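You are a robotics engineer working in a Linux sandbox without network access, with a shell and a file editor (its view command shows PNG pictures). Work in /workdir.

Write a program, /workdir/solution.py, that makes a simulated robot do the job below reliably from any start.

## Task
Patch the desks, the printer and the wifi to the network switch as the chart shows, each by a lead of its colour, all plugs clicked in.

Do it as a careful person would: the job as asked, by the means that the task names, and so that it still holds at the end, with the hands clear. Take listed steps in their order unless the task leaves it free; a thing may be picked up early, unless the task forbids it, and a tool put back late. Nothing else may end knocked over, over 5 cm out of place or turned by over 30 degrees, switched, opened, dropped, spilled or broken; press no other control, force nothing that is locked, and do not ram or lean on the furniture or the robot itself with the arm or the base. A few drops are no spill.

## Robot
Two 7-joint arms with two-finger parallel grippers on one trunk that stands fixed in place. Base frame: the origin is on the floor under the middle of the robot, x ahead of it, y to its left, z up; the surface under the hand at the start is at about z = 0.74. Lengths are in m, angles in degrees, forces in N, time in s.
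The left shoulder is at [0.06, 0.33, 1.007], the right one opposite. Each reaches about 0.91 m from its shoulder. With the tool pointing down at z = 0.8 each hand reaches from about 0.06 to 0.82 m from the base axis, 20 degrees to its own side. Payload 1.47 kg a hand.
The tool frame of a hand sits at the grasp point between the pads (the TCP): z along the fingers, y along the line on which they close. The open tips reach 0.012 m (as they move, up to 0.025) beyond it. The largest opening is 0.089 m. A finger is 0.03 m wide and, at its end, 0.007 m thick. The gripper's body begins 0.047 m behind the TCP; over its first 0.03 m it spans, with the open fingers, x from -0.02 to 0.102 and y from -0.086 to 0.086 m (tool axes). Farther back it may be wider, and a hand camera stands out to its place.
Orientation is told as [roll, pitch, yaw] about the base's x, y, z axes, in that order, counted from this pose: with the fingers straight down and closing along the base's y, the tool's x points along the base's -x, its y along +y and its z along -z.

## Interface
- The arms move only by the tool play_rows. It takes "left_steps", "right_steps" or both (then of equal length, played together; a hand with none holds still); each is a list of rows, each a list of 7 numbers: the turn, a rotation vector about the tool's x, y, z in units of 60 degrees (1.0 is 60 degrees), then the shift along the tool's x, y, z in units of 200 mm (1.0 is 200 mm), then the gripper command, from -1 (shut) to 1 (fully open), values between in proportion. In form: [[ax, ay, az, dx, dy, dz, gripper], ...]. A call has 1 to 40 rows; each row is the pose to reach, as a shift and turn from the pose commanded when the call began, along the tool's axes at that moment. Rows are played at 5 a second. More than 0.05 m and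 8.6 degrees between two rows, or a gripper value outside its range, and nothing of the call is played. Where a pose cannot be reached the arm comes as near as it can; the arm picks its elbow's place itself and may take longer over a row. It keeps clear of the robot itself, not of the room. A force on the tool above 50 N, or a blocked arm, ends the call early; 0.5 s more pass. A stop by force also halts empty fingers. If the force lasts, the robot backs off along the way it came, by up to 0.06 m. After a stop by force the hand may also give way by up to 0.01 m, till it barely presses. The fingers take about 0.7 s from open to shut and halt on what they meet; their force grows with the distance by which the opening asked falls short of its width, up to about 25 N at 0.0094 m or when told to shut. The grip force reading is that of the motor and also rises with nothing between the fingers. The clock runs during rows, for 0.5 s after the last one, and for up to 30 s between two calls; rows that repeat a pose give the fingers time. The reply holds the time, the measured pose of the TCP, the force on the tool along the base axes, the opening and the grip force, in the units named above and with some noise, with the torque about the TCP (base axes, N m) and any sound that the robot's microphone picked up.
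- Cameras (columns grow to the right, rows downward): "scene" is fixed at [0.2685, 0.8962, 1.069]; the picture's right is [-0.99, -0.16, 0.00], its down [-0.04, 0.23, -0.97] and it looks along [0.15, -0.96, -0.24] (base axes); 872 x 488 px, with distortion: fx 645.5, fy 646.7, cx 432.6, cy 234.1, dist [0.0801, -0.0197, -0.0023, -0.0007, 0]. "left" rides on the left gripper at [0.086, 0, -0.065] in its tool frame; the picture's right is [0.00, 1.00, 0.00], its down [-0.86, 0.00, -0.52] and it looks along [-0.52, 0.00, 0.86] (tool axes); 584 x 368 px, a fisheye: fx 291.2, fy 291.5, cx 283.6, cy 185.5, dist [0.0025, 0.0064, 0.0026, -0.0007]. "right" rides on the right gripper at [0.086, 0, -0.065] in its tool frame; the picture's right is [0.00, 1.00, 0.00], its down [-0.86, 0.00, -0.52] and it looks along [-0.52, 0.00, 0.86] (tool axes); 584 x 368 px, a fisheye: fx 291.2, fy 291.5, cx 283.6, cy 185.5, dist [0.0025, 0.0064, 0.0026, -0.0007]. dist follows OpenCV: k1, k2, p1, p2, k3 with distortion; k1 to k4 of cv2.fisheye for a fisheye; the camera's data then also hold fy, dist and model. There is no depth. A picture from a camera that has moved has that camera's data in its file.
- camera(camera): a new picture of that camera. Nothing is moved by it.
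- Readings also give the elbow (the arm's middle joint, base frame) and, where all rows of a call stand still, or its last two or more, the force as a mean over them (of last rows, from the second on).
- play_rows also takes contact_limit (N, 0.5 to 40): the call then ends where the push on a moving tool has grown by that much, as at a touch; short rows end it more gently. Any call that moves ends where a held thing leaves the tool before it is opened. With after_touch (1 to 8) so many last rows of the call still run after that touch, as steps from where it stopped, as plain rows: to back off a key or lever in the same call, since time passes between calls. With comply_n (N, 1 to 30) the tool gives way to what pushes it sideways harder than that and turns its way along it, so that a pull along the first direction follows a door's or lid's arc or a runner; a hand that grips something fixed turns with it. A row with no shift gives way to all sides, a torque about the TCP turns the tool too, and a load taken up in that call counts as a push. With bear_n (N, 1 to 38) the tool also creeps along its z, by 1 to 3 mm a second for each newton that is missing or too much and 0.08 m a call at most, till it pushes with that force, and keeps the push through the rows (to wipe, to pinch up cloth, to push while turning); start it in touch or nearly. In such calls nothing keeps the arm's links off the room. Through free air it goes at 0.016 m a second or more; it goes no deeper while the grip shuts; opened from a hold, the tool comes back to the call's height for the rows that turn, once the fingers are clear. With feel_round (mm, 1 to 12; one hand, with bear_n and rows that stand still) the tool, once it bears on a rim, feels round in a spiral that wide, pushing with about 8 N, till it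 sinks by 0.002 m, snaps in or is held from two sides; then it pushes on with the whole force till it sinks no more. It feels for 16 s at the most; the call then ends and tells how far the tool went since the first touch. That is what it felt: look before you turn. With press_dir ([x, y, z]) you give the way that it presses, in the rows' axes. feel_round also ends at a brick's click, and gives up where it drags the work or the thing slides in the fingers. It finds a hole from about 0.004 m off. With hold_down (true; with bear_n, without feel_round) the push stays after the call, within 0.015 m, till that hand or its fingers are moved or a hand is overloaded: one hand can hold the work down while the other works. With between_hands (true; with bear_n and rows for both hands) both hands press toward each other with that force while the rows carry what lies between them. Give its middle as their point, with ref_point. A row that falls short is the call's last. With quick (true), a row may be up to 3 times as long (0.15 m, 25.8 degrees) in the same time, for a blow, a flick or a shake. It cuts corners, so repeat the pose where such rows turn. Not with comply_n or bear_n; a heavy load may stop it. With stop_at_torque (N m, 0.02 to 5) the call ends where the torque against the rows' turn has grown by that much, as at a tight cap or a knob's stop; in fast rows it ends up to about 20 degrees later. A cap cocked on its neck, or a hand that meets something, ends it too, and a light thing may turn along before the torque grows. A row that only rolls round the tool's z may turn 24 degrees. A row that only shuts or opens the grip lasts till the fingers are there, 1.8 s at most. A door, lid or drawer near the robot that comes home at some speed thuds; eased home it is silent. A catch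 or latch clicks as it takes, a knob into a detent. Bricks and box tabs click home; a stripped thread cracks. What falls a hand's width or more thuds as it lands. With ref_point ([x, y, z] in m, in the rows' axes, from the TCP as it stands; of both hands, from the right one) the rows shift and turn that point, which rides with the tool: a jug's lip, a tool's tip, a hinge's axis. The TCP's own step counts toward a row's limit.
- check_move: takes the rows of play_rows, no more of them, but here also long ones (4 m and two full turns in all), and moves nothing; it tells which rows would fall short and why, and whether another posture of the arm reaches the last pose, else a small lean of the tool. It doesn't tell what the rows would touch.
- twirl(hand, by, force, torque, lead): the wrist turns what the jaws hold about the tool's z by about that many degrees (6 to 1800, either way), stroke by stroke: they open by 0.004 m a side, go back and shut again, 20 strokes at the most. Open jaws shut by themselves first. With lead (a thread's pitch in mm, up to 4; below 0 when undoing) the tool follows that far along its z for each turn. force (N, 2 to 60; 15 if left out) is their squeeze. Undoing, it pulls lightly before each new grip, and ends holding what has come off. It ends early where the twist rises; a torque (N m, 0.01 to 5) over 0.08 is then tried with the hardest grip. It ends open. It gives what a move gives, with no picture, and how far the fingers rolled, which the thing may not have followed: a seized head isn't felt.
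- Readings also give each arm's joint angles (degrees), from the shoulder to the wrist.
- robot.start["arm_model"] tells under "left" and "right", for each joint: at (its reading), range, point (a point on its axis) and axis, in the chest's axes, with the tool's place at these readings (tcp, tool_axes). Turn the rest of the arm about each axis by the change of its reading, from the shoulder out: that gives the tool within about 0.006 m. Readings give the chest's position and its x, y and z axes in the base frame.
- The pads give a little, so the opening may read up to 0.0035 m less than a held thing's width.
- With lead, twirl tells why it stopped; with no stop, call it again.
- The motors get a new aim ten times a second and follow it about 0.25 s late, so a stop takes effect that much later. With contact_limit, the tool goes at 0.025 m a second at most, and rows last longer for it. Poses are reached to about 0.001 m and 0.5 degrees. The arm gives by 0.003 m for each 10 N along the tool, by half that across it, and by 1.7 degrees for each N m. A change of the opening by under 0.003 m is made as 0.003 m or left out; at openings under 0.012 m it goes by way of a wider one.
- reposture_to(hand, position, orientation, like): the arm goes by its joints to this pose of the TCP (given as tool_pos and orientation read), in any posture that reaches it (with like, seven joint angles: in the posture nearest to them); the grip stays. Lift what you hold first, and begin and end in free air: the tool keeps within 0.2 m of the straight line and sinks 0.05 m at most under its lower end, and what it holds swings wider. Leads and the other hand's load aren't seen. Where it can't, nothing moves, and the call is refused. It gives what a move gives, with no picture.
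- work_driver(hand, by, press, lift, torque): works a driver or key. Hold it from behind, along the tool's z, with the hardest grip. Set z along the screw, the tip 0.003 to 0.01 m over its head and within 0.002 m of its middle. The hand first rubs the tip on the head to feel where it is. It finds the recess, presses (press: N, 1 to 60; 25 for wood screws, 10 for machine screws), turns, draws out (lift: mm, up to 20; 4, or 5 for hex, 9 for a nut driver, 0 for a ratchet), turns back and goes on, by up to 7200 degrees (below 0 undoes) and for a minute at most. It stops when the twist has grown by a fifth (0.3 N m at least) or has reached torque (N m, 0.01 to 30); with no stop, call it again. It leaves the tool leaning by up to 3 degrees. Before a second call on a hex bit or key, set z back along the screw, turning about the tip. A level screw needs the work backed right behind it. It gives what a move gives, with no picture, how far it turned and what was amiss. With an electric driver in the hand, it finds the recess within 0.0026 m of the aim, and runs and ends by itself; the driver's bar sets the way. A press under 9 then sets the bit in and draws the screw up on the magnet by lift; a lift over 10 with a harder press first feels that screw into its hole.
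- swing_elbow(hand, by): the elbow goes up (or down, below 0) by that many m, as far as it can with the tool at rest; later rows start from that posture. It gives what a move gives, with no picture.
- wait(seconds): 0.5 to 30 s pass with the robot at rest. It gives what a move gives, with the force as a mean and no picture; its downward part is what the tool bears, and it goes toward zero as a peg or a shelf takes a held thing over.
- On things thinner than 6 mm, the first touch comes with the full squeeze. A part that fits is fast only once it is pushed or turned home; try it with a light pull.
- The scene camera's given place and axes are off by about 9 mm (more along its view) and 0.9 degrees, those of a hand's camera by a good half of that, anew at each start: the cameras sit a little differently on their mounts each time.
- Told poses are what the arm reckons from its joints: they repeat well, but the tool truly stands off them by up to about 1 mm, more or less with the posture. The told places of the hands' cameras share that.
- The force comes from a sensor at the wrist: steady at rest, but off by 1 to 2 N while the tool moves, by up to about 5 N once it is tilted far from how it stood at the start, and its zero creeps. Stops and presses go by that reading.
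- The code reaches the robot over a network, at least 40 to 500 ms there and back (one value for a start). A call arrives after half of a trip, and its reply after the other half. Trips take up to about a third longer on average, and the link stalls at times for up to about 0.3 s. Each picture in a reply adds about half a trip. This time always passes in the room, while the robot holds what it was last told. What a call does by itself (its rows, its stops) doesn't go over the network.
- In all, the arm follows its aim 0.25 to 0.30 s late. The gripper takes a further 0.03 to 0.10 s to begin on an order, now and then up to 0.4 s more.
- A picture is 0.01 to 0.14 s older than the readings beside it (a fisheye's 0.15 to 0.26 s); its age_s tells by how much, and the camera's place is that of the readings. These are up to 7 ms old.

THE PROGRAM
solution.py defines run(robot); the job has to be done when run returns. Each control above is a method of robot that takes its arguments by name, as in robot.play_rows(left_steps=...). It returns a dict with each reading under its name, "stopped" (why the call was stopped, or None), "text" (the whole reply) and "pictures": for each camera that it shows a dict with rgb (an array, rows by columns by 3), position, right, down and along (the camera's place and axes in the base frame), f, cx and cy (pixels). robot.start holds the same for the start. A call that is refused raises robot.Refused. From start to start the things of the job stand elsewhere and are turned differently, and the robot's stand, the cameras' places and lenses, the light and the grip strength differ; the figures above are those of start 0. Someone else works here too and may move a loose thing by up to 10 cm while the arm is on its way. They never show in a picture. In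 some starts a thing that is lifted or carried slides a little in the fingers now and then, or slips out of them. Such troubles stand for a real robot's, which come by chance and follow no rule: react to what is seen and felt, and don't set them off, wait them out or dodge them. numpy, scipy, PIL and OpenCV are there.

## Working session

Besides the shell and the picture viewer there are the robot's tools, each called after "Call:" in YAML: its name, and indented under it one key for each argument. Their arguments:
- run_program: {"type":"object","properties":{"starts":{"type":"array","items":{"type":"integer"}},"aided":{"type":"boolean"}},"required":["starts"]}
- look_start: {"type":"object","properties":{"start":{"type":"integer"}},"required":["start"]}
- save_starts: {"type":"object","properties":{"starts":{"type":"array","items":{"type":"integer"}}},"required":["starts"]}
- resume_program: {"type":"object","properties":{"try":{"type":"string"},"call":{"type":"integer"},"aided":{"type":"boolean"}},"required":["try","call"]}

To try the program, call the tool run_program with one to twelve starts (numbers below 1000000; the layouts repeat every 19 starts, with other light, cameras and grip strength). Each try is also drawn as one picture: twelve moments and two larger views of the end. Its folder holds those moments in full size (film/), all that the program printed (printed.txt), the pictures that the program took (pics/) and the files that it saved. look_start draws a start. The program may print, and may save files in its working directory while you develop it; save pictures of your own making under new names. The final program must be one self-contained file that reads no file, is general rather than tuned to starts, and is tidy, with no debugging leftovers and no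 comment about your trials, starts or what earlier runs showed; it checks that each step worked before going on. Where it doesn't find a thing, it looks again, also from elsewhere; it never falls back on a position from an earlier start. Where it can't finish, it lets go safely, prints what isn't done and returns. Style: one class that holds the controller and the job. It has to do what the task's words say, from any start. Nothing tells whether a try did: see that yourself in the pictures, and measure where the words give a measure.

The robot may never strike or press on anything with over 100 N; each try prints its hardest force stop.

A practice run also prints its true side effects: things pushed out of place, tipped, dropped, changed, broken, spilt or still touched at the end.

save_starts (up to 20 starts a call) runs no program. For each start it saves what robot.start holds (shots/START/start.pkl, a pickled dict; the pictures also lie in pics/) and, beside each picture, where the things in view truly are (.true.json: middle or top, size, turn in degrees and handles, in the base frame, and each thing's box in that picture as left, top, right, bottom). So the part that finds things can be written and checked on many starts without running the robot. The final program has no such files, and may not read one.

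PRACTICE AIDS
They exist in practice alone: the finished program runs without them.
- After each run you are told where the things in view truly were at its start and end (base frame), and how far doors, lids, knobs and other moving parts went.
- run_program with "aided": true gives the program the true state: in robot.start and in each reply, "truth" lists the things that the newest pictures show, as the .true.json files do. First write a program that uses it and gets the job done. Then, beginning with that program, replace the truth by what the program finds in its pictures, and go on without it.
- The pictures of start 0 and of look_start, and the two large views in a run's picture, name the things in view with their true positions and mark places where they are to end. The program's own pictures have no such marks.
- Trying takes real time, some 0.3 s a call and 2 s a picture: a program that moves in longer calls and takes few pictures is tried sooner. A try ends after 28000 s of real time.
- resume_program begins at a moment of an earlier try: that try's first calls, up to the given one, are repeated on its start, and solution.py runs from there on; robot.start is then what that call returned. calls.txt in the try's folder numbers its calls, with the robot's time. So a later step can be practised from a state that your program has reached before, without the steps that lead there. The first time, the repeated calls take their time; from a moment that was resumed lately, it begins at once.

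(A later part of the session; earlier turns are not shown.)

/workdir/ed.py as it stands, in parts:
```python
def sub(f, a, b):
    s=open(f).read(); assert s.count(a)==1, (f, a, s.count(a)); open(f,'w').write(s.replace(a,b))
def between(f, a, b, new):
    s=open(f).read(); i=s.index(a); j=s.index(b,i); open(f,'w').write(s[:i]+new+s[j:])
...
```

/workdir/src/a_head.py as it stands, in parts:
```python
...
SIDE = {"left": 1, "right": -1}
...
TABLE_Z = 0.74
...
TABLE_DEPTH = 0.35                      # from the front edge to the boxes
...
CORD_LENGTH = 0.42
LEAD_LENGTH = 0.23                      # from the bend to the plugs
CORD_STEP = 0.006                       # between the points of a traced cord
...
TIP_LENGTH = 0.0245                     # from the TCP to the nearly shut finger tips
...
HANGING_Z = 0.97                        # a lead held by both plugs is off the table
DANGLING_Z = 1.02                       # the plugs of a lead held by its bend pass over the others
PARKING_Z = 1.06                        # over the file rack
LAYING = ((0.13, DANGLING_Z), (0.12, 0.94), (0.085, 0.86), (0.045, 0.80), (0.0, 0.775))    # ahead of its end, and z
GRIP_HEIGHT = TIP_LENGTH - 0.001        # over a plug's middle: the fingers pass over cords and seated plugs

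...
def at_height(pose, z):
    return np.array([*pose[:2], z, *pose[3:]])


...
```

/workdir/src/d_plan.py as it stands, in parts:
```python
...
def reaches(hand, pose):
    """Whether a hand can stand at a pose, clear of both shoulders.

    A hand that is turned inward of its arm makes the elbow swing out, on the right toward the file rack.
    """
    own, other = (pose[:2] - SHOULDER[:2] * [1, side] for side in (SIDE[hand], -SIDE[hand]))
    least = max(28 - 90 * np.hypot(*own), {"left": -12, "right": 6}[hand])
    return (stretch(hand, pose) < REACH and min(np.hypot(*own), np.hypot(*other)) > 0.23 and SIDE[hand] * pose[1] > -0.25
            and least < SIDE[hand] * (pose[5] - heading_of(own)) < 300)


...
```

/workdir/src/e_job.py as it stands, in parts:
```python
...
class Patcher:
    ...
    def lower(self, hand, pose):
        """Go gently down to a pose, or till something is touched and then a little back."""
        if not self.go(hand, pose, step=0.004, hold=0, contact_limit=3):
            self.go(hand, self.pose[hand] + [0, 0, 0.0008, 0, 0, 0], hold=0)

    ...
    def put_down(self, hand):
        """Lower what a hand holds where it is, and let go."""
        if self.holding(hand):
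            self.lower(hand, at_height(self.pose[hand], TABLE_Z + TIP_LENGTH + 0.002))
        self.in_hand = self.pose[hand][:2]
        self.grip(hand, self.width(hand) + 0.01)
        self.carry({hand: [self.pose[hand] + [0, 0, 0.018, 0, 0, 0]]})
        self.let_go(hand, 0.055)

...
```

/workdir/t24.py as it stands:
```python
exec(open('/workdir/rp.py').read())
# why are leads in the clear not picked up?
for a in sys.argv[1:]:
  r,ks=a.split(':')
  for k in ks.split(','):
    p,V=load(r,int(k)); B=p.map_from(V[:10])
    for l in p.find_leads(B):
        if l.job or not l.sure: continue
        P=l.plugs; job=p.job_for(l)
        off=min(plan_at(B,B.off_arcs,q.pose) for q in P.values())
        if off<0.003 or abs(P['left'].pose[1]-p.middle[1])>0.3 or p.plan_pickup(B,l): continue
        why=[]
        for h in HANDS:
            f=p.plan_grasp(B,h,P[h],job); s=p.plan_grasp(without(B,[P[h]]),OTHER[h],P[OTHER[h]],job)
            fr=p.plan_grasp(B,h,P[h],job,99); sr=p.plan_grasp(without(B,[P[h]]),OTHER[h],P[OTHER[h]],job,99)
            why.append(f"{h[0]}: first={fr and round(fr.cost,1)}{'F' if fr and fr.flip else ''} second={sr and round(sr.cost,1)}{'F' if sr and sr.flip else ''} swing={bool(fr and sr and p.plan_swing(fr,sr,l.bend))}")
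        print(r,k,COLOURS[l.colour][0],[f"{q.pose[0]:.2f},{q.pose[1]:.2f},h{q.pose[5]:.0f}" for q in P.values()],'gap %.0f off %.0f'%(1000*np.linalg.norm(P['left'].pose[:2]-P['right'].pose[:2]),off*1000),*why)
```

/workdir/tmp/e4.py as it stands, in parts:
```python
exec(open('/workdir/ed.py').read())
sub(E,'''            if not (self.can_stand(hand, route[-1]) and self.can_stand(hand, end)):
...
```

```bash
cd /workdir && cat src/c_leads.py
```

```text
# ---------------------------------------------------------------- the bench

def outline_mask(view, corners, margin):
    """The pixels covered by the convex body with these corners."""
    edges = [np.linspace(a, b, 7) for a, b in itertools.combinations(corners, 2)]
    hull = cv2.convexHull(np.int32(project(view, np.concatenate(edges))))
    mask = cv2.fillConvexPoly(np.zeros(view.rgb.shape[:2], np.uint8), hull, 1)
    return cv2.dilate(mask, np.ones((2 * margin + 1,) * 2, np.uint8)) > 0


def add_layers(view, boxes, middle, tool):
    """Note in a view the leads' colours, what the fingers do not hide, and where the boxes are."""
    rows, columns = np.indices(view.rgb.shape[:2])
    seen = np.hypot(columns - view.middle[0], rows - view.middle[1]) < 0.95 * view.focal[0]
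    for side in (1, -1):
        finger = lattice([-0.016, 0.016], side * (view.opening / 2 + np.array([0, 0.012])), [TIP_LENGTH, -0.05])
        link = lattice([-0.016, 0.016], side * (view.opening / 2 + np.array([0, 0.05])), [-0.02, -0.06])
        for part in (finger, link):
            seen &= ~outline_mask(view, tool[:3] + part @ tool_axes(*tool[3:]).T, 6)
    corners = lattice([0, BOX_SIZE[0]], [-BOX_SIZE[1] / 2, BOX_SIZE[1] / 2], [-PORT_HEIGHT, BOX_SIZE[2] - PORT_HEIGHT])
    panel, switch = (outline_mask(view, boxes[kind][:3] + corners, 1) for kind in ("panel", "switch"))
    bench = project(view, middle + lattice(np.arange(-0.33, 0, 0.005), np.arange(-0.42, 0.42, 0.005), [0.0]))
    table = lookup(view.rgb, bench[lookup(np.float32(seen), bench) > 0.9])
    greyness = table.min(1) / (table.max(1) + 1)
    shares = colour_shares(view.rgb, np.median(table[greyness > 0.85 * np.percentile(greyness, 75)], axis=0))
    shares[switch, 0] = (shares[switch, 0] - 0.35).clip(0) * 1.5       # the switch is dark blue itself
    view.shares = shares.astype(np.float32)
    view.sight = np.dstack([seen, panel | switch]).astype(np.float32)
    view.boxes_middle = middle
    view.boxes_end = (boxes["panel"][1] - boxes["switch"][1] + BOX_SIZE[1]) / 2
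    return view


def colours_at(view, points):
    """The leads' colours that a view shows at points, and whether it can see these."""
    pixels = project(view, points)
    sight = lookup(view.sight, pixels)
    clear = (points[..., 0] < view.boxes_middle[0]) | (sight[..., 1] < 0.01)
    aside = view.centre[1] - view.boxes_middle[1]
    if abs(aside) > view.boxes_end:
        clear |= np.sign(aside) * (points[..., 1] - view.boxes_middle[1]) > view.boxes_end - 0.008
    return lookup(view.shares, pixels), clear & (sight[..., 0] > 0.99)


def steep_part(view, points):
    """The indices of the points that a view looks down on steeply."""
    sight = points - view.centre
    return np.flatnonzero(np.hypot(sight[:, 0], sight[:, 1]) < -1.35 * sight[:, 2])


def carve(views, points):
    """How surely each colour of lead is at the points: no view may show bare ground there."""
    filled, count = np.ones(len(points), np.float32), np.zeros(len(points), np.uint8)
    total = np.zeros((len(points), len(COLOURS)), np.float32)
    live = np.arange(len(points))
    for view in views:
        live = live[filled[live] > 0.05]
        steep = live[steep_part(view, points[live])]
        for part in np.array_split(steep, len(steep) // 100000 + 1) if len(steep) else ():
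            colours, seen = colours_at(view, points[part])
            part, colours = part[seen], colours[seen]
            filled[part] = np.minimum(filled[part], ((colours.sum(-1) - 0.15) / 0.35).clip(0, 1))
            total[part] += colours
            count[part] += 1
    total *= (filled * (count >= 2) / (total.sum(-1) + 1e-6))[:, None]
    return total


def ghosts(views, points, colours):
    """Which carved points are mere crossings of sight lines: in every view a lower lead lies behind them."""
    ghostly = np.ones(len(points), bool)
    for view in views:
        part = steep_part(view, points)
        if len(part):
            part = part[colours_at(view, points[part])[1]]
            columns, rows = np.int32(project(view, points[part]).round()).T
            shown = view.shares[rows, columns].argmax(-1)
            solid = colours[part, shown] > 0.3
            lowest = np.full(view.rgb.shape[:2], np.inf, np.float32)
            np.minimum.at(lowest, (rows[solid], columns[solid]), points[part[solid], 2])
            ghostly[part] &= cv2.erode(lowest, np.ones((3, 3), np.uint8))[rows, columns] < points[part, 2] - 0.017
    return ghostly


def map_bench(views, middle, arcs):
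    """The leads over the table, as a grid of x, y, height and colour, with a plan of the patched ones' zone."""
    low, cell, shape = middle + [-0.40, -0.45, 0.0025], np.array([0.002, 0.002, 0.004]), (250, 450, 15)
    points = np.float32(low) + np.float32(cell) * np.indices(shape, np.float32).reshape(3, -1).T
    colours = carve(views, points)
    carved = np.flatnonzero(colours.sum(-1) > 0.05)
    colours[carved[ghosts(views, points[carved], colours[carved])]] = 0
    grid = colours.reshape(*shape, len(COLOURS))
    bench = SimpleNamespace(low=low, cell=cell, grid=grid, filled=grid.sum(-1), plans=grid.max(2), views=views,
                            edge=middle[0] - TABLE_DEPTH)
    bench.off_arcs = distances(bench, zone_plan(bench, arcs))
    return bench


def plan_cells(bench, points):
    """The cells under points, as OpenCV draws them."""
    return np.int32(np.round((points[:, :2] - bench.low[:2]) / bench.cell[:2]))[:, ::-1]


def zone_plan(bench, outlines):
    """A plan that is one inside these outlines."""
    plan = np.zeros(bench.filled.shape[:2], np.uint8)
    for outline in outlines:
        cv2.fillPoly(plan, [plan_cells(bench, outline)], 1)
    return plan


def distances(bench, taken):
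    """For each place on a plan, the distance to the nearest one that is taken."""
    return np.minimum(cv2.distanceTransform(np.uint8(taken == 0), cv2.DIST_L2, 3) * np.float32(bench.cell[0]), 1)


def filled_at(bench, points):
    """How surely any lead is at each of the points."""
    places = np.moveaxis((points - bench.low) / bench.cell, -1, 0)
    return map_coordinates(bench.filled, places, order=1, mode="grid-constant")


def plan_at(bench, plan, points):
    """A plan of the bench, read under points."""
    return lookup(plan, ((points[..., :2] - bench.low[:2]) / bench.cell[:2])[..., ::-1])


# ---------------------------------------------------------------- plugs

def plug_axes(poses):
    """A plug's forward, left and up; a pose is its body's middle and its roll, pitch and heading."""
    return Rotation.from_euler("xyz", poses[..., 3:], degrees=True).as_matrix()


@functools.cache
def plug_probes():
    """Spots on the edges of a plug's body, the edges' ways, and weighted spots along its middle."""
    spots, runs = [], []
    for run, count in enumerate((6, 4, 2)):
        for signs in itertools.product((-1.0, 1.0), repeat=2):
            spots += [np.insert(signs, run, along) for along in np.linspace(-0.75, 0.75, count)]
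            runs += [np.eye(3)[run]] * count
    body = lattice([-0.008, 0, 0.008], [-0.003, 0.003], [0.0])
    boot = lattice([-0.018, -0.022, -0.026, -0.030], [0.0], [0.0])
    nose = lattice([0.019, 0.022], [-0.003, 0.003], [0.0])
    return np.array(spots), np.array(runs), np.vstack([body, boot, nose]), np.repeat([1 / 6, 1 / 4, -1 / 4], [6, 4, 4])


def plug_scores(views, colour, poses):
    """How well plugs at these poses fill a colour's outlines in the views, up to 1."""
    spots, runs, core, core_weights = plug_probes()
    outward = spots * (1 - runs)
    bands = np.resize([0.002, 0.0008], len(spots))[:, None]
    axes, centres = plug_axes(poses), poses[:, None, :3]
    total, weight = 0.0, 0.0
    for view in views:
        camera = (view.centre - centres) @ axes
        on_outline = ((outward * camera > BODY / 2) & (outward < [1, 2, 2])).sum(-1) == 1      # the nose hides the front
        normal = np.cross(runs, camera)
        normal *= (np.sign((normal * outward).sum(-1)) / (np.linalg.norm(normal, axis=-1) + 1e-9))[..., None]
        local = np.concatenate([spots * BODY / 2 - bands * normal, spots * BODY / 2 + bands * normal,
                                np.broadcast_to(core, (len(poses), *core.shape))], axis=1)
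        colours, seen = colours_at(view, centres + local @ axes.transpose(0, 2, 1))
        inside, outside, middle = np.split((2.5 * colours[..., colour] - 0.8).clip(0, 1), [len(spots), 2 * len(spots)], axis=1)
        contrast = ((inside - outside) * on_outline).sum(1) / np.maximum(on_outline.sum(1), 1)
        usable = seen.all(1) * (0.1 / np.linalg.norm(view.centre - centres[:, 0], axis=1)) ** 2
        total, weight = total + usable * (0.6 * contrast + 0.2 * middle @ core_weights), weight + usable
    return total / (weight + 1e-9)


def fit_plug(views, colour, pose, spread, rounds):
    """Refine a plug's pose by drawing poses around the best ones, in the nearest views that show it."""
    around = pose[:3] + lattice([-0.02, 0.02], [-0.02, 0.02], [0.0])
    views = sorted(views, key=lambda view: np.linalg.norm(view.centre - pose[:3]) - 0.2 * colours_at(view, around)[1].mean())[:4]
    draw = np.random.default_rng(0)
    spread = spread * np.array([0.002, 0.002, 0.002, 0, 5, 7])
    for _ in range(rounds):
        poses = pose + spread * draw.standard_normal((72, 6))
        poses[0] = pose
        poses[:, 2] = np.maximum(poses[:, 2], TABLE_Z - 0.0005 + np.abs(plug_axes(poses)[:, 2]) @ BODY / 2)
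        best = poses[np.argsort(-plug_scores(views, colour, poses))[:9]]
        pose, spread = best.mean(0), 0.35 * spread + 0.75 * best.std(0)
    return SimpleNamespace(colour=colour, pose=pose, score=plug_scores(views, colour, pose[None])[0])


def plug_in_hand(view, tool, grasp):
    """Correct a grasp's record of its plug by where the body and the nose are seen to end.

    The camera looks along the plug from above: a nose that is lower seems shorter.
    """
    along = np.arange(0, 0.035, 0.0001)
    strip = lattice(-grasp.ahead - along, np.linspace(-0.004, 0.004, 9), [grasp.below - BODY[2] / 2])
    colours = lookup(view.rgb, project(view, tool[:3] + strip @ tool_axes(*tool[3:]).T)).reshape(len(along), -1, 3).mean(1)
    tint = colours / (colours.sum(1, keepdims=True) + 1) - 1 / 3
    body = tint[:40].mean(0)
    change = np.linalg.norm(gaussian_filter1d(colours, 5, axis=0, order=1), axis=1)
    front = along[np.argmax(tint @ body < 0.5 * body @ body)]
    front = along[np.argmax(change * (np.abs(along - front) < 0.0025))]
    tip = along[np.argmax(change * (np.abs(along - front - 0.0095) < 0.006))]
    grasp.pitch = (0.0093 - tip + front) / 0.00042
    miss = front - BODY[0] / 2 + 0.00026 * grasp.pitch
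    grasp.ahead, grasp.below = grasp.ahead + 0.45 * miss, grasp.below - 0.4 * miss


def overlap(plug, other):
    """Whether two poses are too close for two plugs."""
    return np.all(np.abs((other[:3] - plug[:3]) @ plug_axes(plug * [1, 1, 1, 0, 1, 1])) < [0.028, 0.011, 0.012])


def find_plugs(bench, colour, count, seated):
    """The likeliest loose plugs of a colour, at most so many, given the seated plugs' poses."""
    offsets = lattice(*[bench.cell[0] * np.arange(-15, 16)] * 2)
    headings = np.arange(-180, 180, 15)
    layers = np.ascontiguousarray(bench.grid[:, :, 1::2, colour])
    matches, levels = [], []
    for heading in headings:
        along, across = offsets @ direction(heading)[:2], np.abs(offsets @ direction(heading + 90)[:2])
        parts = (((np.abs(along) < 0.012) & (across < 0.0065), 1.0), ((along < -0.014) & (across < 0.0022), 0.25),
                 ((along > 0.016) & (along < 0.026) & (across < 0.0065), -0.4),
                 ((np.abs(along) < 0.022) & (np.abs(across - 0.011) < 0.002), -0.3))
        match = cv2.filter2D(layers, -1, sum(weight * part / part.sum() for part, weight in parts).reshape(31, 31))
        matches.append(match.max(-1))
        levels.append(np.uint8(1 + 2 * match.argmax(-1)))
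    matches = np.array(matches)
    rough = []
    while len(rough) < 4 * count + 4 and matches.max() > 0.45:
        turn, i, j = np.unravel_index(matches.argmax(), matches.shape)
        matches[np.abs(wrap(headings - headings[turn])) < 50, max(i - 5, 0):i + 6, max(j - 5, 0):j + 7] = 0
        pose = np.array([*(bench.low + bench.cell * [i, j, levels[turn][i, j]]), 0, 0, headings[turn]])
        if not any(overlap(other, pose) for other in seated):
            rough.append(fit_plug(bench.views, colour, pose, 1.0, 2))
    plugs = []
    for plug in sorted(rough, key=lambda plug: -plug.score):
        if len(plugs) <= count and not any(overlap(other.pose, plug.pose) for other in plugs):
            plug = fit_plug(bench.views, colour, plug.pose, 0.7, 4)
            if plug.score > 0.35 and not any(overlap(other, plug.pose) for other in seated + [p.pose for p in plugs]):
                plugs.append(plug)
    return sorted(plugs, key=lambda plug: -plug.score)[:count]


# ---------------------------------------------------------------- cords

def trace_cord(bench, colour, start, heading):
    """Follow a cord for about half its length, keeping many guesses.

    Gives, for the last few steps, the guesses' paths, headings and costs. A cord that starts on
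    the table is not sought up among the patched ones, and one that hangs over the edge may not show.
    """
    own = bench.plans[..., colour]
    if start[2] < TABLE_Z + 0.012:
        own = np.where(bench.off_arcs < 0.025, bench.grid[:, :, :4, colour].max(2), own)
    plan = cv2.GaussianBlur(np.maximum(own, 0.5 * bench.plans.max(-1)), (0, 0), 0.7) * 1.15
    turns = np.array([0, 6, -6, 14, -14, 25, -25, 40, -40, 60, -60])
    paths, headings, costs = start[None, None, :2], np.array([heading]), np.zeros(1)
    half = round(CORD_LENGTH / 2 / CORD_STEP)
    guesses = []
    for step in range(half + 2):
        parents = np.repeat(np.arange(len(costs)), len(turns))
        headings = (headings[:, None] + turns).ravel()
        strides = CORD_STEP * np.column_stack([np.cos(np.radians(headings)), np.sin(np.radians(headings))])
        ends = paths[parents, -1] + strides
        shown = (plan_at(bench, plan, ends) + plan_at(bench, plan, ends - strides / 2)) / 2
        shown = np.maximum(shown, 0.6 * (ends[:, 0] < bench.edge))
        stiffness = 0.8 if step < half - 9 else 0.2
        costs = (costs[:, None] + stiffness * (turns / 30) ** 2).ravel() + 1 - shown.clip(0, 1)
        order = np.argsort(costs)
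        cells = np.column_stack([ends / 0.003, headings / 20]).round()[order] @ [1e6, 1e3, 1]
        kept = order[np.sort(np.unique(cells, return_index=True)[1])[:400]]
        paths, headings, costs = np.concatenate([paths[parents[kept]], ends[kept, None]], axis=1), headings[kept], costs[kept]
        if step >= half - 3:
            guesses += zip(paths[:200], headings, costs + 0.3 * (half - step))
    return guesses


def join_cords(first, second):
    """The cost of two traces being the halves of one cord, and the two halves."""
    (ends, headings, costs), (other_ends, other_headings, other_costs) = (
        map(np.array, zip(*[(path[-1], heading, cost) for path, heading, cost in guesses])) for guesses in (first, second))
    gaps = np.hypot(ends[:, None, 0] - other_ends[:, 0], ends[:, None, 1] - other_ends[:, 1])
    total = costs[:, None] + other_costs + gaps / 0.004 + 2 * (1 + np.cos(np.radians(headings[:, None] - other_headings)))
    i, j = np.unravel_index(total.argmin(), total.shape)
    return total[i, j], first[i][0], second[j][0]


def pairings(items):
    """All ways to pair some of the items."""
    if len(items) < 2:
        return [[]]
    first, *rest = items
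    return pairings(rest) + [[(first, other), *pairs] for other in rest for pairs in pairings([k for k in rest if k != other])]


def pair_plugs(bench, plugs, complete):
    """The pairs among a colour's plugs that share a cord, and whether each is beyond doubt.

    Each paired plug gets its half of the cord. If no plug is missing, a poorly seen cord will do.
    """
    traces = [trace_cord(bench, plug.colour, plug.pose[:3] - BOOT_END * plug_axes(plug.pose)[:, 0], plug.pose[5] + 180)
              for plug in plugs]
    joins = {(i, j): join_cords(traces[i], traces[j]) for i, j in itertools.combinations(range(len(plugs)), 2)}
    ranked = sorted((sum(min(joins[pair][0], 60) - (80 if complete else 28) for pair in pairs), pairs)
                    for pairs in pairings(range(len(plugs))))
    for i, j in ranked[0][1]:
        plugs[i].cord, plugs[j].cord = joins[i, j][1:]
        yield plugs[i], plugs[j], next(cost for cost, pairs in ranked if (i, j) not in pairs) > ranked[0][0] + 4


def find_stray(bench, colour, leads):
    """Find a further lead, whose plugs do not show, by its bend; give guesses of the plugs, or none."""
    plan = bench.grid[:, :, :4, colour].max(2)
    plan -= cv2.dilate(cv2.erode(plan, np.ones((4, 4), np.uint8)), np.ones((6, 6), np.uint8))       # plugs
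    for lead in leads:
        cv2.polylines(plan, [plan_cells(bench, lead.cord)], False, 0, 5)
    offsets = lattice(*[bench.cell[0] * np.arange(-25, 26)] * 2)
    bends = []
    for heading, radius in itertools.product(range(-180, 180, 15), (0.007, 0.011, 0.016, 0.023)):
        along, across = offsets @ direction(heading)[:2], offsets @ direction(heading + 90)[:2]
        off = np.hypot(np.minimum(along, 0), across) - radius
        parts = (((np.abs(off) < 0.0015) & (along < 0), 0.6), ((np.abs(off) < 0.002) & (np.abs(along - 0.015) < 0.015), 0.4),
                 ((np.abs(np.abs(off) - 0.007) < 0.0015) & (along < 0), -0.6))
        match = cv2.filter2D(plan.clip(0), -1, sum(weight * part / part.sum() for part, weight in parts).reshape(51, 51))
        bends.append((match.max(), heading, radius, np.unravel_index(match.argmax(), match.shape)))
    for match, heading, radius, cell in sorted(bends, reverse=True)[:8]:
        apex, plugs = bench.low + bench.cell * [*cell, 0] - radius * direction(heading), []
        for side in (1, -1):
            start = apex + radius * (0.3 * direction(heading) + 0.7 * direction(heading + side * 90))
            path, _, cost = min(trace_cord(bench, colour, start, heading + side * 45), key=lambda guess: guess[2])
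            path = path[:np.linalg.norm(path - apex[:2], axis=1).argmax() + 1]
            if match > 0.3 and cost < 15 and len(path) > 24 and path[-1, 0] > bench.edge:
                plugs.append(SimpleNamespace(colour=colour, pose=np.array([*path[-1], TABLE_Z, 0, 0, heading_of(path[-1] - path[-4])]),
                                             cord=np.vstack([path[-3::-1], apex[:2]])))
        if len(plugs) == 2 and np.linalg.norm(plugs[0].pose[:2] - plugs[1].pose[:2]) < 0.13:
            return plugs
    return []


def cord_heights(bench, path):
    """The height of what lies along a path; not a number where nothing shows."""
    heights = bench.low[2] + bench.cell[2] * np.arange(bench.filled.shape[2])
    columns = filled_at(bench, np.stack(np.broadcast_arrays(path[:, :1], path[:, 1:], heights), -1)) ** 2
    return np.where(columns.max(1) > 0.2, columns @ heights / (columns.sum(1) + 1e-9), np.nan)


def underneath(bench, path, other):
    """At how many crossings a cord passes under another one; a doubtful crossing counts in part."""
    def straddles(a, b):
        runs, offsets = np.diff(a, axis=0)[:, None], b - a[:-1, None]
        return np.diff(runs[..., 0] * offsets[..., 1] > runs[..., 1] * offsets[..., 0], axis=1)

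    gaps, count = np.linalg.norm(path[:, None] - other, axis=-1), 0.0
    for crossing in np.argwhere(straddles(path, other) & straddles(other, path).T):
        heights = []
        for cord, apart, k in zip((path, other), (gaps.min(1), gaps.min(0)), crossing):
            beside = [i for i in np.argsort(np.abs(np.arange(len(cord)) - k - 0.5)) if apart[i] > 0.008][:4]
            heights.append(np.nan_to_num(cord_heights(bench, cord[beside]), nan=TABLE_Z).mean() if beside else TABLE_Z)
        count += np.clip((heights[1] - heights[0]) / 0.002, 0, 1)
    return count


def make_lead(plug, other, sure):
    """A loose lead, its plugs named by the side on which their legs leave the bend."""
    bend = (plug.cord[-1] + other.cord[-1]) / 2
    legs = [end.cord[-14:-6].mean(0) - bend for end in (plug, other)]
    on_left = wrap(heading_of(legs[0]) - heading_of(legs[1])) > 0
    return SimpleNamespace(colour=plug.colour, bend=bend, cord=np.vstack([plug.cord, other.cord[::-1]]), sure=sure, job=None,
                           plugs=dict(zip(HANDS, (plug, other) if on_left else (other, plug))))
```

```bash
cd /workdir
python3 mp.py 4 0.42 022_0:1,2,3,4 022_3:1,2,3,4 022_5:1,2,3,4 022_8:1,2,3,4; cat mp.py; (python3 t24.py 022_0:3,4 022_3:4 & python3 t24.py 022_5:2,4 & python3 t24.py 022_8:1,2 & python3 t24.py 022_17:1,2,4 & wait)
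```

```text
import sys,cv2,numpy as np,glob
# mp.py cols scale run:step,step ... -> tmp/a.png
cols=int(sys.argv[1]); sc=float(sys.argv[2]); ims=[]
for a in sys.argv[3:]:
    r,st=a.split(':'); r=r.replace('_','_start') if 'start' not in r else r
    fs=sorted(glob.glob(f'/workdir/runs/{r}/map*.png'))
    for k in st.split(','):
        if '-' in k[1:]: a_,b_=k.split('-'); sel=fs[int(a_):int(b_)+1]
        else: sel=[fs[int(k)]]
        ims+=[cv2.resize(cv2.imread(f),None,fx=sc,fy=sc,interpolation=cv2.INTER_AREA) for f in sel]
ims=[np.pad(i,((0,2),(0,2),(0,0)),constant_values=90) for i in ims]
while len(ims)%cols: ims.append(ims[0]*0)
cv2.imwrite('/workdir/tmp/a.png',np.vstack([np.hstack(ims[k:k+cols]) for k in range(0,len(ims),cols)]))
022_5 2 b ['0.50,0.40,h-35', '0.48,0.37,h-35'] gap 40 off 1000 l: first=2.200000047683716F second=None swing=False r: first=None second=2.200000047683716F swing=False
022_5 2 g ['0.57,0.24,h-6', '0.56,0.20,h-7'] gap 40 off 1000 l: first=0.0 second=None swing=False r: first=None second=0.0 swing=False
022_5 2 g ['0.62,-0.18,h3', '0.63,-0.22,h2'] gap 40 off 1000 l: first=None second=0.0 swing=False r: first=0.0 second=None swing=False
022_5 2 g ['0.52,0.03,h3', '0.53,0.01,h15'] gap 19 off 1000 l: first=7.099999904632568 second=0.20000000298023224 swing=True r: first=15.699999809265137 second=0.6000000238418579 swing=True
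022_5 2 y ['0.55,0.32,h-14', '0.54,0.28,h-13'] gap 40 off 1000 l: first=None second=None swing=False r: first=None second=None swing=False
022_5 2 r ['0.57,0.07,h-10', '0.58,0.06,h2'] gap 16 off 1000 l: first=13.699999809265137 second=0.30000001192092896 swing=True r: first=17.200000762939453 second=0.4000000059604645 swing=True
022_5 4 g ['0.57,0.24,h-6', '0.56,0.20,h-6'] gap 40 off 1000 l: first=0.10000000149011612 second=None swing=False r: first=None second=0.10000000149011612 swing=False
022_5 4 g ['0.62,-0.18,h3', '0.63,-0.22,h2'] gap 40 off 1000 l: first=None second=0.0 swing=False r: first=0.0 second=None swing=False
022_5 4 g ['0.51,0.03,h2', '0.51,0.01,h15'] gap 20 off 1000 l: first=12.199999809265137 second=4.0 swing=True r: first=15.300000190734863 second=2.4000000953674316 swing=True
022_5 4 y ['0.55,0.32,h-13', '0.54,0.28,h-11'] gap 40 off 1000 l: first=0.20000000298023224 second=None swing=False r: first=None second=0.20000000298023224 swing=False
022_5 4 r ['0.57,0.05,h-5', '0.57,0.04,h-1'] gap 14 off 1000 l: first=15.699999809265137 second=0.4000000059604645 swing=True r: first=15.300000190734863 second=0.20000000298023224 swing=True
022_8 1 b ['0.42,-0.15,h-52', '0.45,-0.15,h-23'] gap 23 off 1000 l: first=14.699999809265137 second=0.0 swing=True r: first=10.800000190734863 second=0.10000000149011612 swing=True
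022_8 2 b ['0.41,0.18,h6', '0.41,0.12,h-0'] gap 55 off 1000 l: first=0.20000000298023224 second=1.2000000476837158 swing=True r: first=1.2000000476837158 second=0.20000000298023224 swing=True
022_8 2 b ['0.42,-0.15,h-52', '0.45,-0.15,h-23'] gap 23 off 1000 l: first=15.199999809265137 second=0.0 swing=True r: first=10.199999809265137 second=0.10000000149011612 swing=False
022_8 2 g ['0.43,-0.19,h-32', '0.43,-0.21,h-21'] gap 18 off 1000 l: first=7.300000190734863 second=0.0 swing=True r: first=20.5 second=0.8999999761581421 swing=False
022_17 1 b ['0.58,-0.09,h2', '0.58,-0.13,h-3'] gap 40 off 1000 l: first=4.099999904632568 second=0.0 swing=True r: first=0.0 second=4.099999904632568 swing=False
022_17 1 b ['0.55,0.15,h-5', '0.55,0.11,h-6'] gap 40 off 1000 l: first=1.600000023841858 second=2.299999952316284 swing=True r: first=2.299999952316284 second=1.600000023841858 swing=True
022_17 1 g ['0.58,-0.19,h-24', '0.57,-0.23,h-21'] gap 34 off 1000 l: first=None second=0.0 swing=False r: first=0.0 second=None swing=False
022_17 1 g ['0.47,0.05,h120', '0.59,-0.07,h3'] gap 172 off 1000 l: first=0.0 second=6.0 swing=True r: first=6.0 second=0.0 swing=True
022_17 1 g ['0.62,0.19,h11', '0.62,0.15,h12'] gap 39 off 1000 l: first=0.10000000149011612 second=None swing=False r: first=None second=0.10000000149011612 swing=False
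022_17 1 y ['0.69,0.38,h-20', '0.67,0.35,h-21'] gap 40 off 1000 l: first=None second=None swing=False r: first=None second=None swing=False
022_17 2 b ['0.58,-0.09,h1', '0.58,-0.13,h-2'] gap 40 off 1000 l: first=4.5 second=0.0 swing=True r: first=0.0 second=4.5 swing=False
022_17 2 b ['0.55,0.16,h2', '0.55,0.11,h-6'] gap 54 off 1000 l: first=0.10000000149011612 second=10.899999618530273 swing=True r: first=10.899999618530273 second=0.10000000149011612 swing=True
022_17 2 g ['0.61,0.14,h53', '0.47,0.05,h122'] gap 167 off 1000 l: first=0.10000000149011612 second=4.199999809265137F swing=False r: first=6.400000095367432F second=0.10000000149011612 swing=False
022_17 2 g ['0.58,-0.19,h-23', '0.57,-0.23,h-21'] gap 34 off 1000 l: first=None second=0.0 swing=False r: first=0.0 second=None swing=False
022_17 2 g ['0.62,0.04,h25', '0.60,-0.07,h5'] gap 117 off 1000 l: first=0.8999999761581421 second=6.900000095367432 swing=True r: first=6.900000095367432 second=0.8999999761581421 swing=True
022_17 2 y ['0.69,0.38,h-20', '0.67,0.35,h-21'] gap 40 off 1000 l: first=None second=None swing=False r: first=None second=None swing=False
022_17 2 r ['0.63,0.10,h1', '0.63,0.07,h-4'] gap 30 off 1000 l: first=0.800000011920929 second=4.400000095367432 swing=True r: first=4.400000095367432 second=0.699999988079071 swing=True
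022_17 4 b ['0.58,-0.09,h2', '0.58,-0.13,h-3'] gap 40 off 1000 l: first=3.9000000953674316 second=0.10000000149011612 swing=True r: first=0.10000000149011612 second=3.9000000953674316 swing=False
022_17 4 b ['0.59,0.13,h38', '0.61,0.02,h-2'] gap 110 off 1000 l: first=15.199999809265137 second=7.300000190734863 swing=True r: first=7.300000190734863 second=15.199999809265137 swing=True
022_17 4 g ['0.58,-0.19,h-23', '0.57,-0.23,h-21'] gap 34 off 1000 l: first=None second=0.0 swing=False r: first=0.0 second=None swing=False
022_17 4 g ['0.59,0.05,h20', '0.60,-0.07,h4'] gap 118 off 1000 l: first=2.700000047683716 second=5.5 swing=True r: first=5.5 second=2.700000047683716 swing=True
022_17 4 g ['0.60,0.13,h41', '0.45,0.06,h127'] gap 164 off 1000 l: first=19.700000762939453 second=12.100000381469727F swing=False r: first=16.200000762939453F second=19.700000762939453 swing=False
022_17 4 y ['0.69,0.38,h-20', '0.67,0.35,h-21'] gap 40 off 1000 l: first=None second=None swing=False r: first=None second=None swing=False
022_17 4 r ['0.63,0.10,h-4', '0.63,0.07,h-3'] gap 27 off 1000 l: first=2.299999952316284 second=1.899999976158142 swing=True r: first=2.299999952316284 second=1.600000023841858 swing=True
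022_0 3 b ['0.41,0.09,h1', '0.42,0.07,h11'] gap 21 off 1000 l: first=12.300000190734863 second=2.700000047683716 swing=True r: first=11.5 second=1.100000023841858 swing=True
022_0 4 b ['0.44,-0.14,h6', '0.35,-0.05,h71'] gap 124 off 1000 l: first=0.0 second=3.799999952316284F swing=True r: first=3.799999952316284F second=0.0 swing=False
022_0 4 b ['0.41,0.09,h3', '0.41,0.08,h18'] gap 14 off 1000 l: first=17.200000762939453 second=5.900000095367432 swing=True r: first=18.5 second=0.6000000238418579 swing=True
022_0 4 g ['0.43,0.05,h24', '0.45,-0.04,h5'] gap 95 off 1000 l: first=6.800000190734863 second=0.20000000298023224 swing=True r: first=0.20000000298023224 second=6.800000190734863 swing=True
022_3 4 b ['0.39,-0.11,h70', '0.42,-0.12,h67'] gap 29 off 1000 l: first=18.0 second=5.300000190734863F swing=False r: first=7.5F second=14.0 swing=True
022_3 4 g ['0.58,0.20,h-6', '0.58,0.16,h-3'] gap 40 off 1000 l: first=0.10000000149011612 second=None swing=False r: first=None second=0.10000000149011612 swing=False
022_3 4 y ['0.46,0.31,h39', '0.48,0.28,h44'] gap 29 off 1000 l: first=0.5 second=None swing=False r: first=None second=0.0 swing=False
022_3 4 r ['0.56,0.04,h7', '0.55,-0.00,h5'] gap 41 off 1000 l: first=17.399999618530273 second=9.399999618530273 swing=True r: first=9.399999618530273 second=17.399999618530273 swing=True
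```

View /workdir/tmp/a.png

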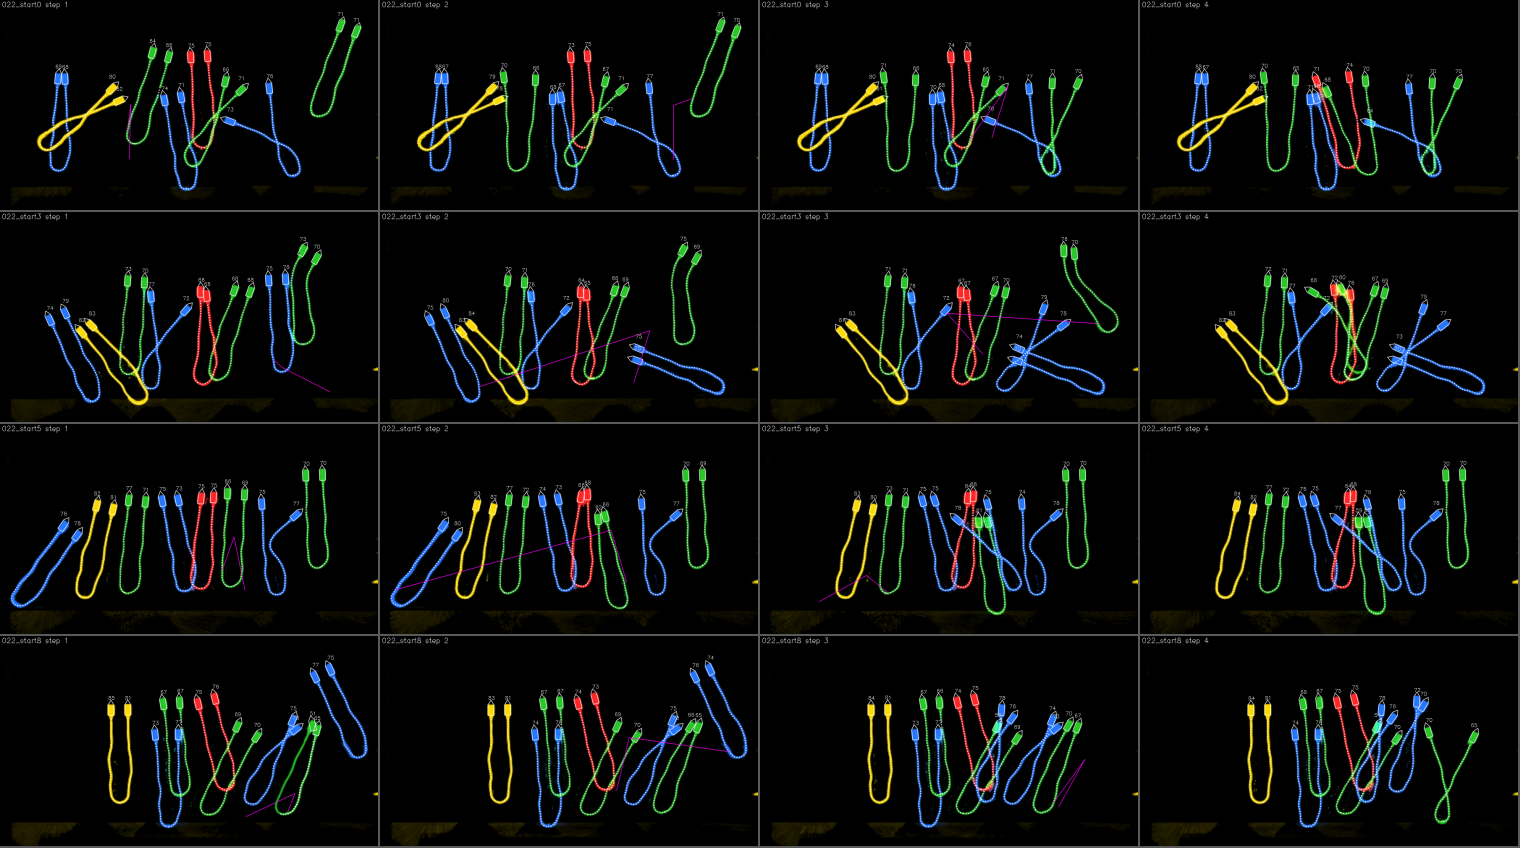

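```bash
cd /workdir && grep -n -B4 -A4 "4STOP" runs/022_start11/out.txt | cut -c1-420; grep -n -B3 "9STOP" runs/022_start17/out.txt | cut -c1-420; grep -h "stopped in row\|out of reach" runs/020_start*/out.txt | grep "cl=4" | cut -c1-330 | head -40
```

```text
185-      #128 t=236.5 r n=1 cl=None p=[0.2162, 0.1583, 0.8999] o=[0.1, 0.0, -43.3] F=[0.6, 0.1, -0.4] w=0.0045 J=[35, 15, 40, 113, -12, 55, -56] ez=1.28
186-TR 3STOP h=135 | [158, 45, 13] t74 | [152, -15, 20] t46
187-      #129 t=237.6 r n=7 cl=4 p=[0.2163, 0.1582, 0.904] o=[0.1, 0.0, -43.3] F=[0.7, 0.0, -0.4] w=0.0045 J=[35, 15, 40, 113, -12, 56, -56] ez=1.28 right hand out of reach, approached as far as the arm can: row 1 (row 1: the arm would meet the other arm; short by 0.013 m and 0.0 degrees)
188-      #130 t=238.4 r n=1 cl=None p=[0.2164, 0.1585, 0.8998] o=[0.1, 0.0, -43.3] F=[0.7, 0.0, -0.3] w=0.0045 J=[35, 16, 40, 113, -12, 55, -56] ez=1.28
189:TR 4STOP h=135 | [157, 44, 12] t76 | [152, -17, 20] t45
190-      #131 t=248.2 r n=12 cl=4 p=[0.3977, 0.116, 1.0206] o=[0.0, 0.2, -17.7] F=[0.6, -0.3, -0.3] w=0.0045 J=[22, 20, 38, 87, -12, 77, -102] ez=1.27
191-TR 5 h=256 | [27, -9, 24] t8 | [88, -27, 98] t13
192-      #132 t=252.4 r n=5 cl=4 p=[0.3868, 0.116, 0.9395] o=[0.2, -0.2, -17.7] F=[0.4, 0.0, 0.1] w=0.0039 J=[22, 20, 37, 100, -14, 64, -99] ez=1.27
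193-TR 6 h=175 | [138, 23, 17] t60 | [89, -22, 24] t1
131-TR 8 h=36 | [183, 14, 8] t91 | [178, 88, 7] t90
132-      #93 t=224.8 l n=3 cl=4 p=[0.4192, 0.0308, 0.7799] o=[0.0, 0.0, 4.4] F=[0.0, -0.1, -0.1] w=0.004 J=[23, 18, 16, 129, -9, 34, -129] ez=1.27 stopped in row 3 (left hand): the force on the tool changed by as much as was asked; the commanded pose now lies on the row's line, as far along as th
133-      #94 t=226.4 l n=3 cl=None p=[0.4366, 0.0318, 0.7902] o=[0.0, 0.0, 3.8] F=[-0.3, -0.1, -0.4] w=0.004 J=[22, 19, 16, 126, -9, 36, -132] ez=1.27
134:TR 9STOP h=26 | [30, 23, 10] t94 | [183, 13, 8] t90 | [173, 109, 8] t83
      #140 t=228.7 r n=9 cl=4 p=[0.5558, 0.085, 0.8851] o=[-0.1, -8.1, -0.2] F=[0.8, -0.2, -0.4] w=0.0143 J=[176, -73, -91, 80, -81, 90, -105] ez=1.09 right hand out of reach, approached as far as the arm can: row 7 (row 7: joint 1 at its end (1 is at the shoulder); short by 0.007 m and 0.0 degrees)
      #828 t=1350.8 r n=7 cl=4 p=[0.3031, 0.2485, 0.8549] o=[33.0, 0.0, -96.1] F=[0.8, -1.2, -2.3] w=0.0124 J=[105, 40, -36, 94, -14, 48, 2] ez=1.20 right hand out of reach, approached as far as the arm can: row 6 (row 6: the arm would meet the other arm; short by 0.0 m and 10.0 degrees)
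      #1202 t=1994.6 r n=9 cl=4 p=[0.4527, 0.1122, 0.9704] o=[0.3, -8.1, 0.1] F=[1.0, -1.6, -1.7] w=0.0143 J=[175, -56, -91, 88, -64, 89, -96] ez=1.17 right hand out of reach, approached as far as the arm can: row 1 (row 1: joint 1 at its end (1 is at the shoulder); short by 0.02 m and 0.0 degrees)
      #698 t=1317.9 r n=6 cl=4 p=[0.4122, -0.0875, 0.7721] o=[-0.2, -0.3, 30.9] F=[0.8, 0.5, -0.6] w=0.0149 J=[-20, 22, 52, 136, -33, 34, -152] ez=1.27 stopped in row 1 (right hand): the force on the tool changed by as much as was asked; the commanded pose now lies on the row's line, as far along as t
      #853 t=1523.5 r n=3 cl=4 p=[0.2966, 0.0306, 0.816] o=[-0.2, 0.3, -16.0] F=[0.2, 0.3, 0.1] w=0.0 J=[31, 8, 25, 136, -5, 37, -104] ez=1.29 stopped in row 3 (right hand): the held thing left the tool; the commanded pose is now the measured one
      #895 t=1601.8 r n=3 cl=4 p=[0.0293, -0.057, 0.8204] o=[35.6, -0.4, -62.6] F=[0.6, -0.5, 1.0] w=0.0144 J=[95, -21, 25, 168, -44, 41, 37] ez=1.30 right hand out of reach, approached as far as the arm can: row 3 (row 3: the arm would meet the robot's body; short by 0.011 m and 4.0 degrees)
      #1113 t=2005.1 l n=10 cl=4 p=[0.3653, 0.0875, 0.8256] o=[-0.1, 0.3, 155.7] F=[3.1, 0.9, -0.8] w=0.0043 J=[-29, -3, 68, 145, 5, 36, 11] ez=1.30 stopped in row 2 (left hand): the force on the tool changed by as much as was asked; the commanded pose now lies on the row's line, as far along as th
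```

```bash
cd /workdir && cat ed.py && cat t21.py && cat sm.py && cat > tmp/e.py <<'E'
exec(open('/workdir/ed.py').read())
sub(A,'LEAD_LENGTH = 0.23 ','LEAD_LENGTH = 0.215')
sub(A,'DANGLING_Z = 1.02 ','DANGLING_Z = 1.07 ')
between(A,'LAYING = (','GRIP_HEIGHT =','''LAYING = ((0.205, DANGLING_Z), (0.20, 1.03), (0.10, 0.955), (0.055, 0.90), (0.02, 0.835), (0.0, 0.775))    # ahead, z
''')
sub(D,'''min(np.hypot(*own), np.hypot(*other)) > 0.23 and SIDE[hand] * pose[1] > -0.25
            and least''','''np.hypot(*own) > 0.23 and np.hypot(*other) > np.interp(pose[2], [0.85, 0.95], [0.23, 0.29])
            and SIDE[hand] * pose[1] > -0.25 and least''')
sub(E,'''            self.lower(hand, at_height(self.pose[hand], TABLE_Z + TIP_LENGTH + 0.002))
''','''            spot = at_height(self.pose[hand], TABLE_Z + TIP_LENGTH + 0.002)
            spot[0] = max(spot[0], self.middle[0] - TABLE_DEPTH + 0.01)
            self.lower(hand, spot)
''')
E
python3 tmp/e.py && grep -n "LAYING\|GRIP_HEIGHT =" src/a_head.py && sed -n 88,110p src/a_head.py
```

```text
def sub(f, a, b):
    s=open(f).read(); assert s.count(a)==1, (f, a, s.count(a)); open(f,'w').write(s.replace(a,b))
def between(f, a, b, new):
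    s=open(f).read(); i=s.index(a); j=s.index(b,i); open(f,'w').write(s[:i]+new+s[j:])
A,B,C,D,E,Z=['/workdir/src/'+n+'.py' for n in ('a_head','b_chart','c_leads','d_plan','e_job','z_dev')]
exec(open('/workdir/rp.py').read())
# t21.py cols run:step ... : plan offline
ims=[]
for a in sys.argv[2:]:
    r,k=a.split(':'); p,V=load(r,int(k)); t=time.time(); print('###',a)
    p.flush=lambda:None
    B=p.map_from(V[:10]); p.bench=B
    Patcher.patch_lead=lambda *a:None; Patcher.drag=lambda *a:None; p.unplug=lambda j:print('UNPLUG')
    p.advance(B); print('time',round(time.time()-t,1))
    ims.append(cv2.resize(draw(B,p.plugs,p.marks,title=a),None,fx=0.62,fy=0.62,interpolation=cv2.INTER_AREA))
tile(ims,int(sys.argv[1]))
import sys,re
# sm.py run[:a:b]  one line per step
for arg in sys.argv[1:]:
    r,*rg=arg.split(':'); T=open('/workdir/runs/'+r.replace('_','_start')+'/out.txt').read(); print('#####',r)
    S=T.split('== step ')[1:]
    if rg: S=S[int(rg[0] or 0):int(rg[1]) if len(rg)>1 and rg[1] else None]
    for s in S:
        k=s.split()[0]; o=[k,'s'+re.search(r'seated=(\d+)',s)[1]]
        o+=['miss:'+c[0] for c in re.findall(r'pairs (\w+) False',s)]
        n=0
        for l in s.split('\n'):
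            if m:=re.search(r"PATCH (\w)\w+ \{'panel': (\d)",l): o.append('PATCH'+m[1].upper()+m[2])
            if m:=re.search(r'DRAG (\w+) (\w)\w+ \{hold=\{hand=(\w)\w+ pose=\[(\S+) (\S+).*index=(\d+).*\[(\S+) (\S+) \S+ \S+ \S+ (\S+)\]\) cost=(\S{3})',l): o.append(f'{m[1]}{m[2].upper()} {m[3]}k{m[6]}({float(m[4]):.2f},{float(m[5]):.2f})>({float(m[7]):.2f},{float(m[8]):.2f},{float(m[9]):.0f})c{m[10]}')
            if m:=re.search(r'> pick B \{hand=(\w).* flip=(\S+).*colour=\d pose=\[(\S+) (\S+) (\S+) \S+ \S+ (\S+)\]',l): o.append(m[1].upper()+('F' if m[2]!='0' else '')+f'({float(m[3]):.2f},{float(m[4]):.2f},z{float(m[5])*1000-740:.0f},h{float(m[6]):.0f})')
            if m:=re.search(r'< take (\S+)',l): o.append(f'w{float(m[1])*1000:.1f}')
            if m:=re.search(r'< (pick|push_home|insert|present|advance) False',l): o.append('NO'+m[1])
            if m:=re.search(r'< find_partner \(B, (None|.*?pose=\[(\S+) (\S+) \S+ \S+ \S+ (\S+)\])',l): o.append('NOpartner' if m[1]=='None' else f'fp({float(m[2]):.2f},{float(m[3]):.2f},h{float(m[4]):.0f})')
            if '> push [' in l: n+=1
            if '< push_home' in l and n>1: o.append(f'x{n}')
            if '< insert' in l: n=0
            if '< insert True' in l: o.append('ok')
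            if m:=re.search(r'> (unplug|lay_aside|rescue)',l): o.append(m[1].upper())
            if 'left the tool' in l: o.append('SLIP')
            elif 'stopped' in l and 'as much as' not in l: o.append('STOP['+l.split('stopped')[1][:70]+']')
            elif 'stopped' in l and 'cl=3' not in l: o.append('snag')
            if m:=re.search(r'heard: (\w+)',l):
                if m[1]!='snap': o.append(m[1].upper())
            if 'out of reach' in l or 'could not' in l: o.append('SHORT')
            if 'REFUSED' in l or 'leant' in l: o.append(l[-90:])
            if 'Error' in l or l.startswith('END'): o.append(l[:80])
        print(' '.join(o))
62:LAYING = ((0.205, DANGLING_Z), (0.20, 1.03), (0.10, 0.955), (0.055, 0.90), (0.02, 0.835), (0.0, 0.775))    # ahead, z
63:GRIP_HEIGHT = TIP_LENGTH - 0.001        # over a plug's middle: the fingers pass over cords and seated plugs
    return np.array([np.cos(np.radians(heading)), np.sin(np.radians(heading)), 0 * heading])


def heading_of(vector):
    return np.degrees(np.arctan2(vector[1], vector[0]))


def turned(pose, centre, angle):
    """A pose turned about the vertical through a centre."""
    offset = Rotation.from_euler("z", angle, degrees=True).apply([*(pose[:2] - centre[:2]), 0])
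    return np.array([*(centre[:2] + offset[:2]), *pose[2:5], pose[5] + angle])


def at_height(pose, z):
    return np.array([*pose[:2], z, *pose[3:]])


def lattice(*axes):
    """All combinations of the values along each axis, one to a row."""
    return np.stack(np.meshgrid(*axes, indexing="ij"), -1).reshape(-1, len(axes))


def port_place(box, port, right=0.0, down=0.0):
```

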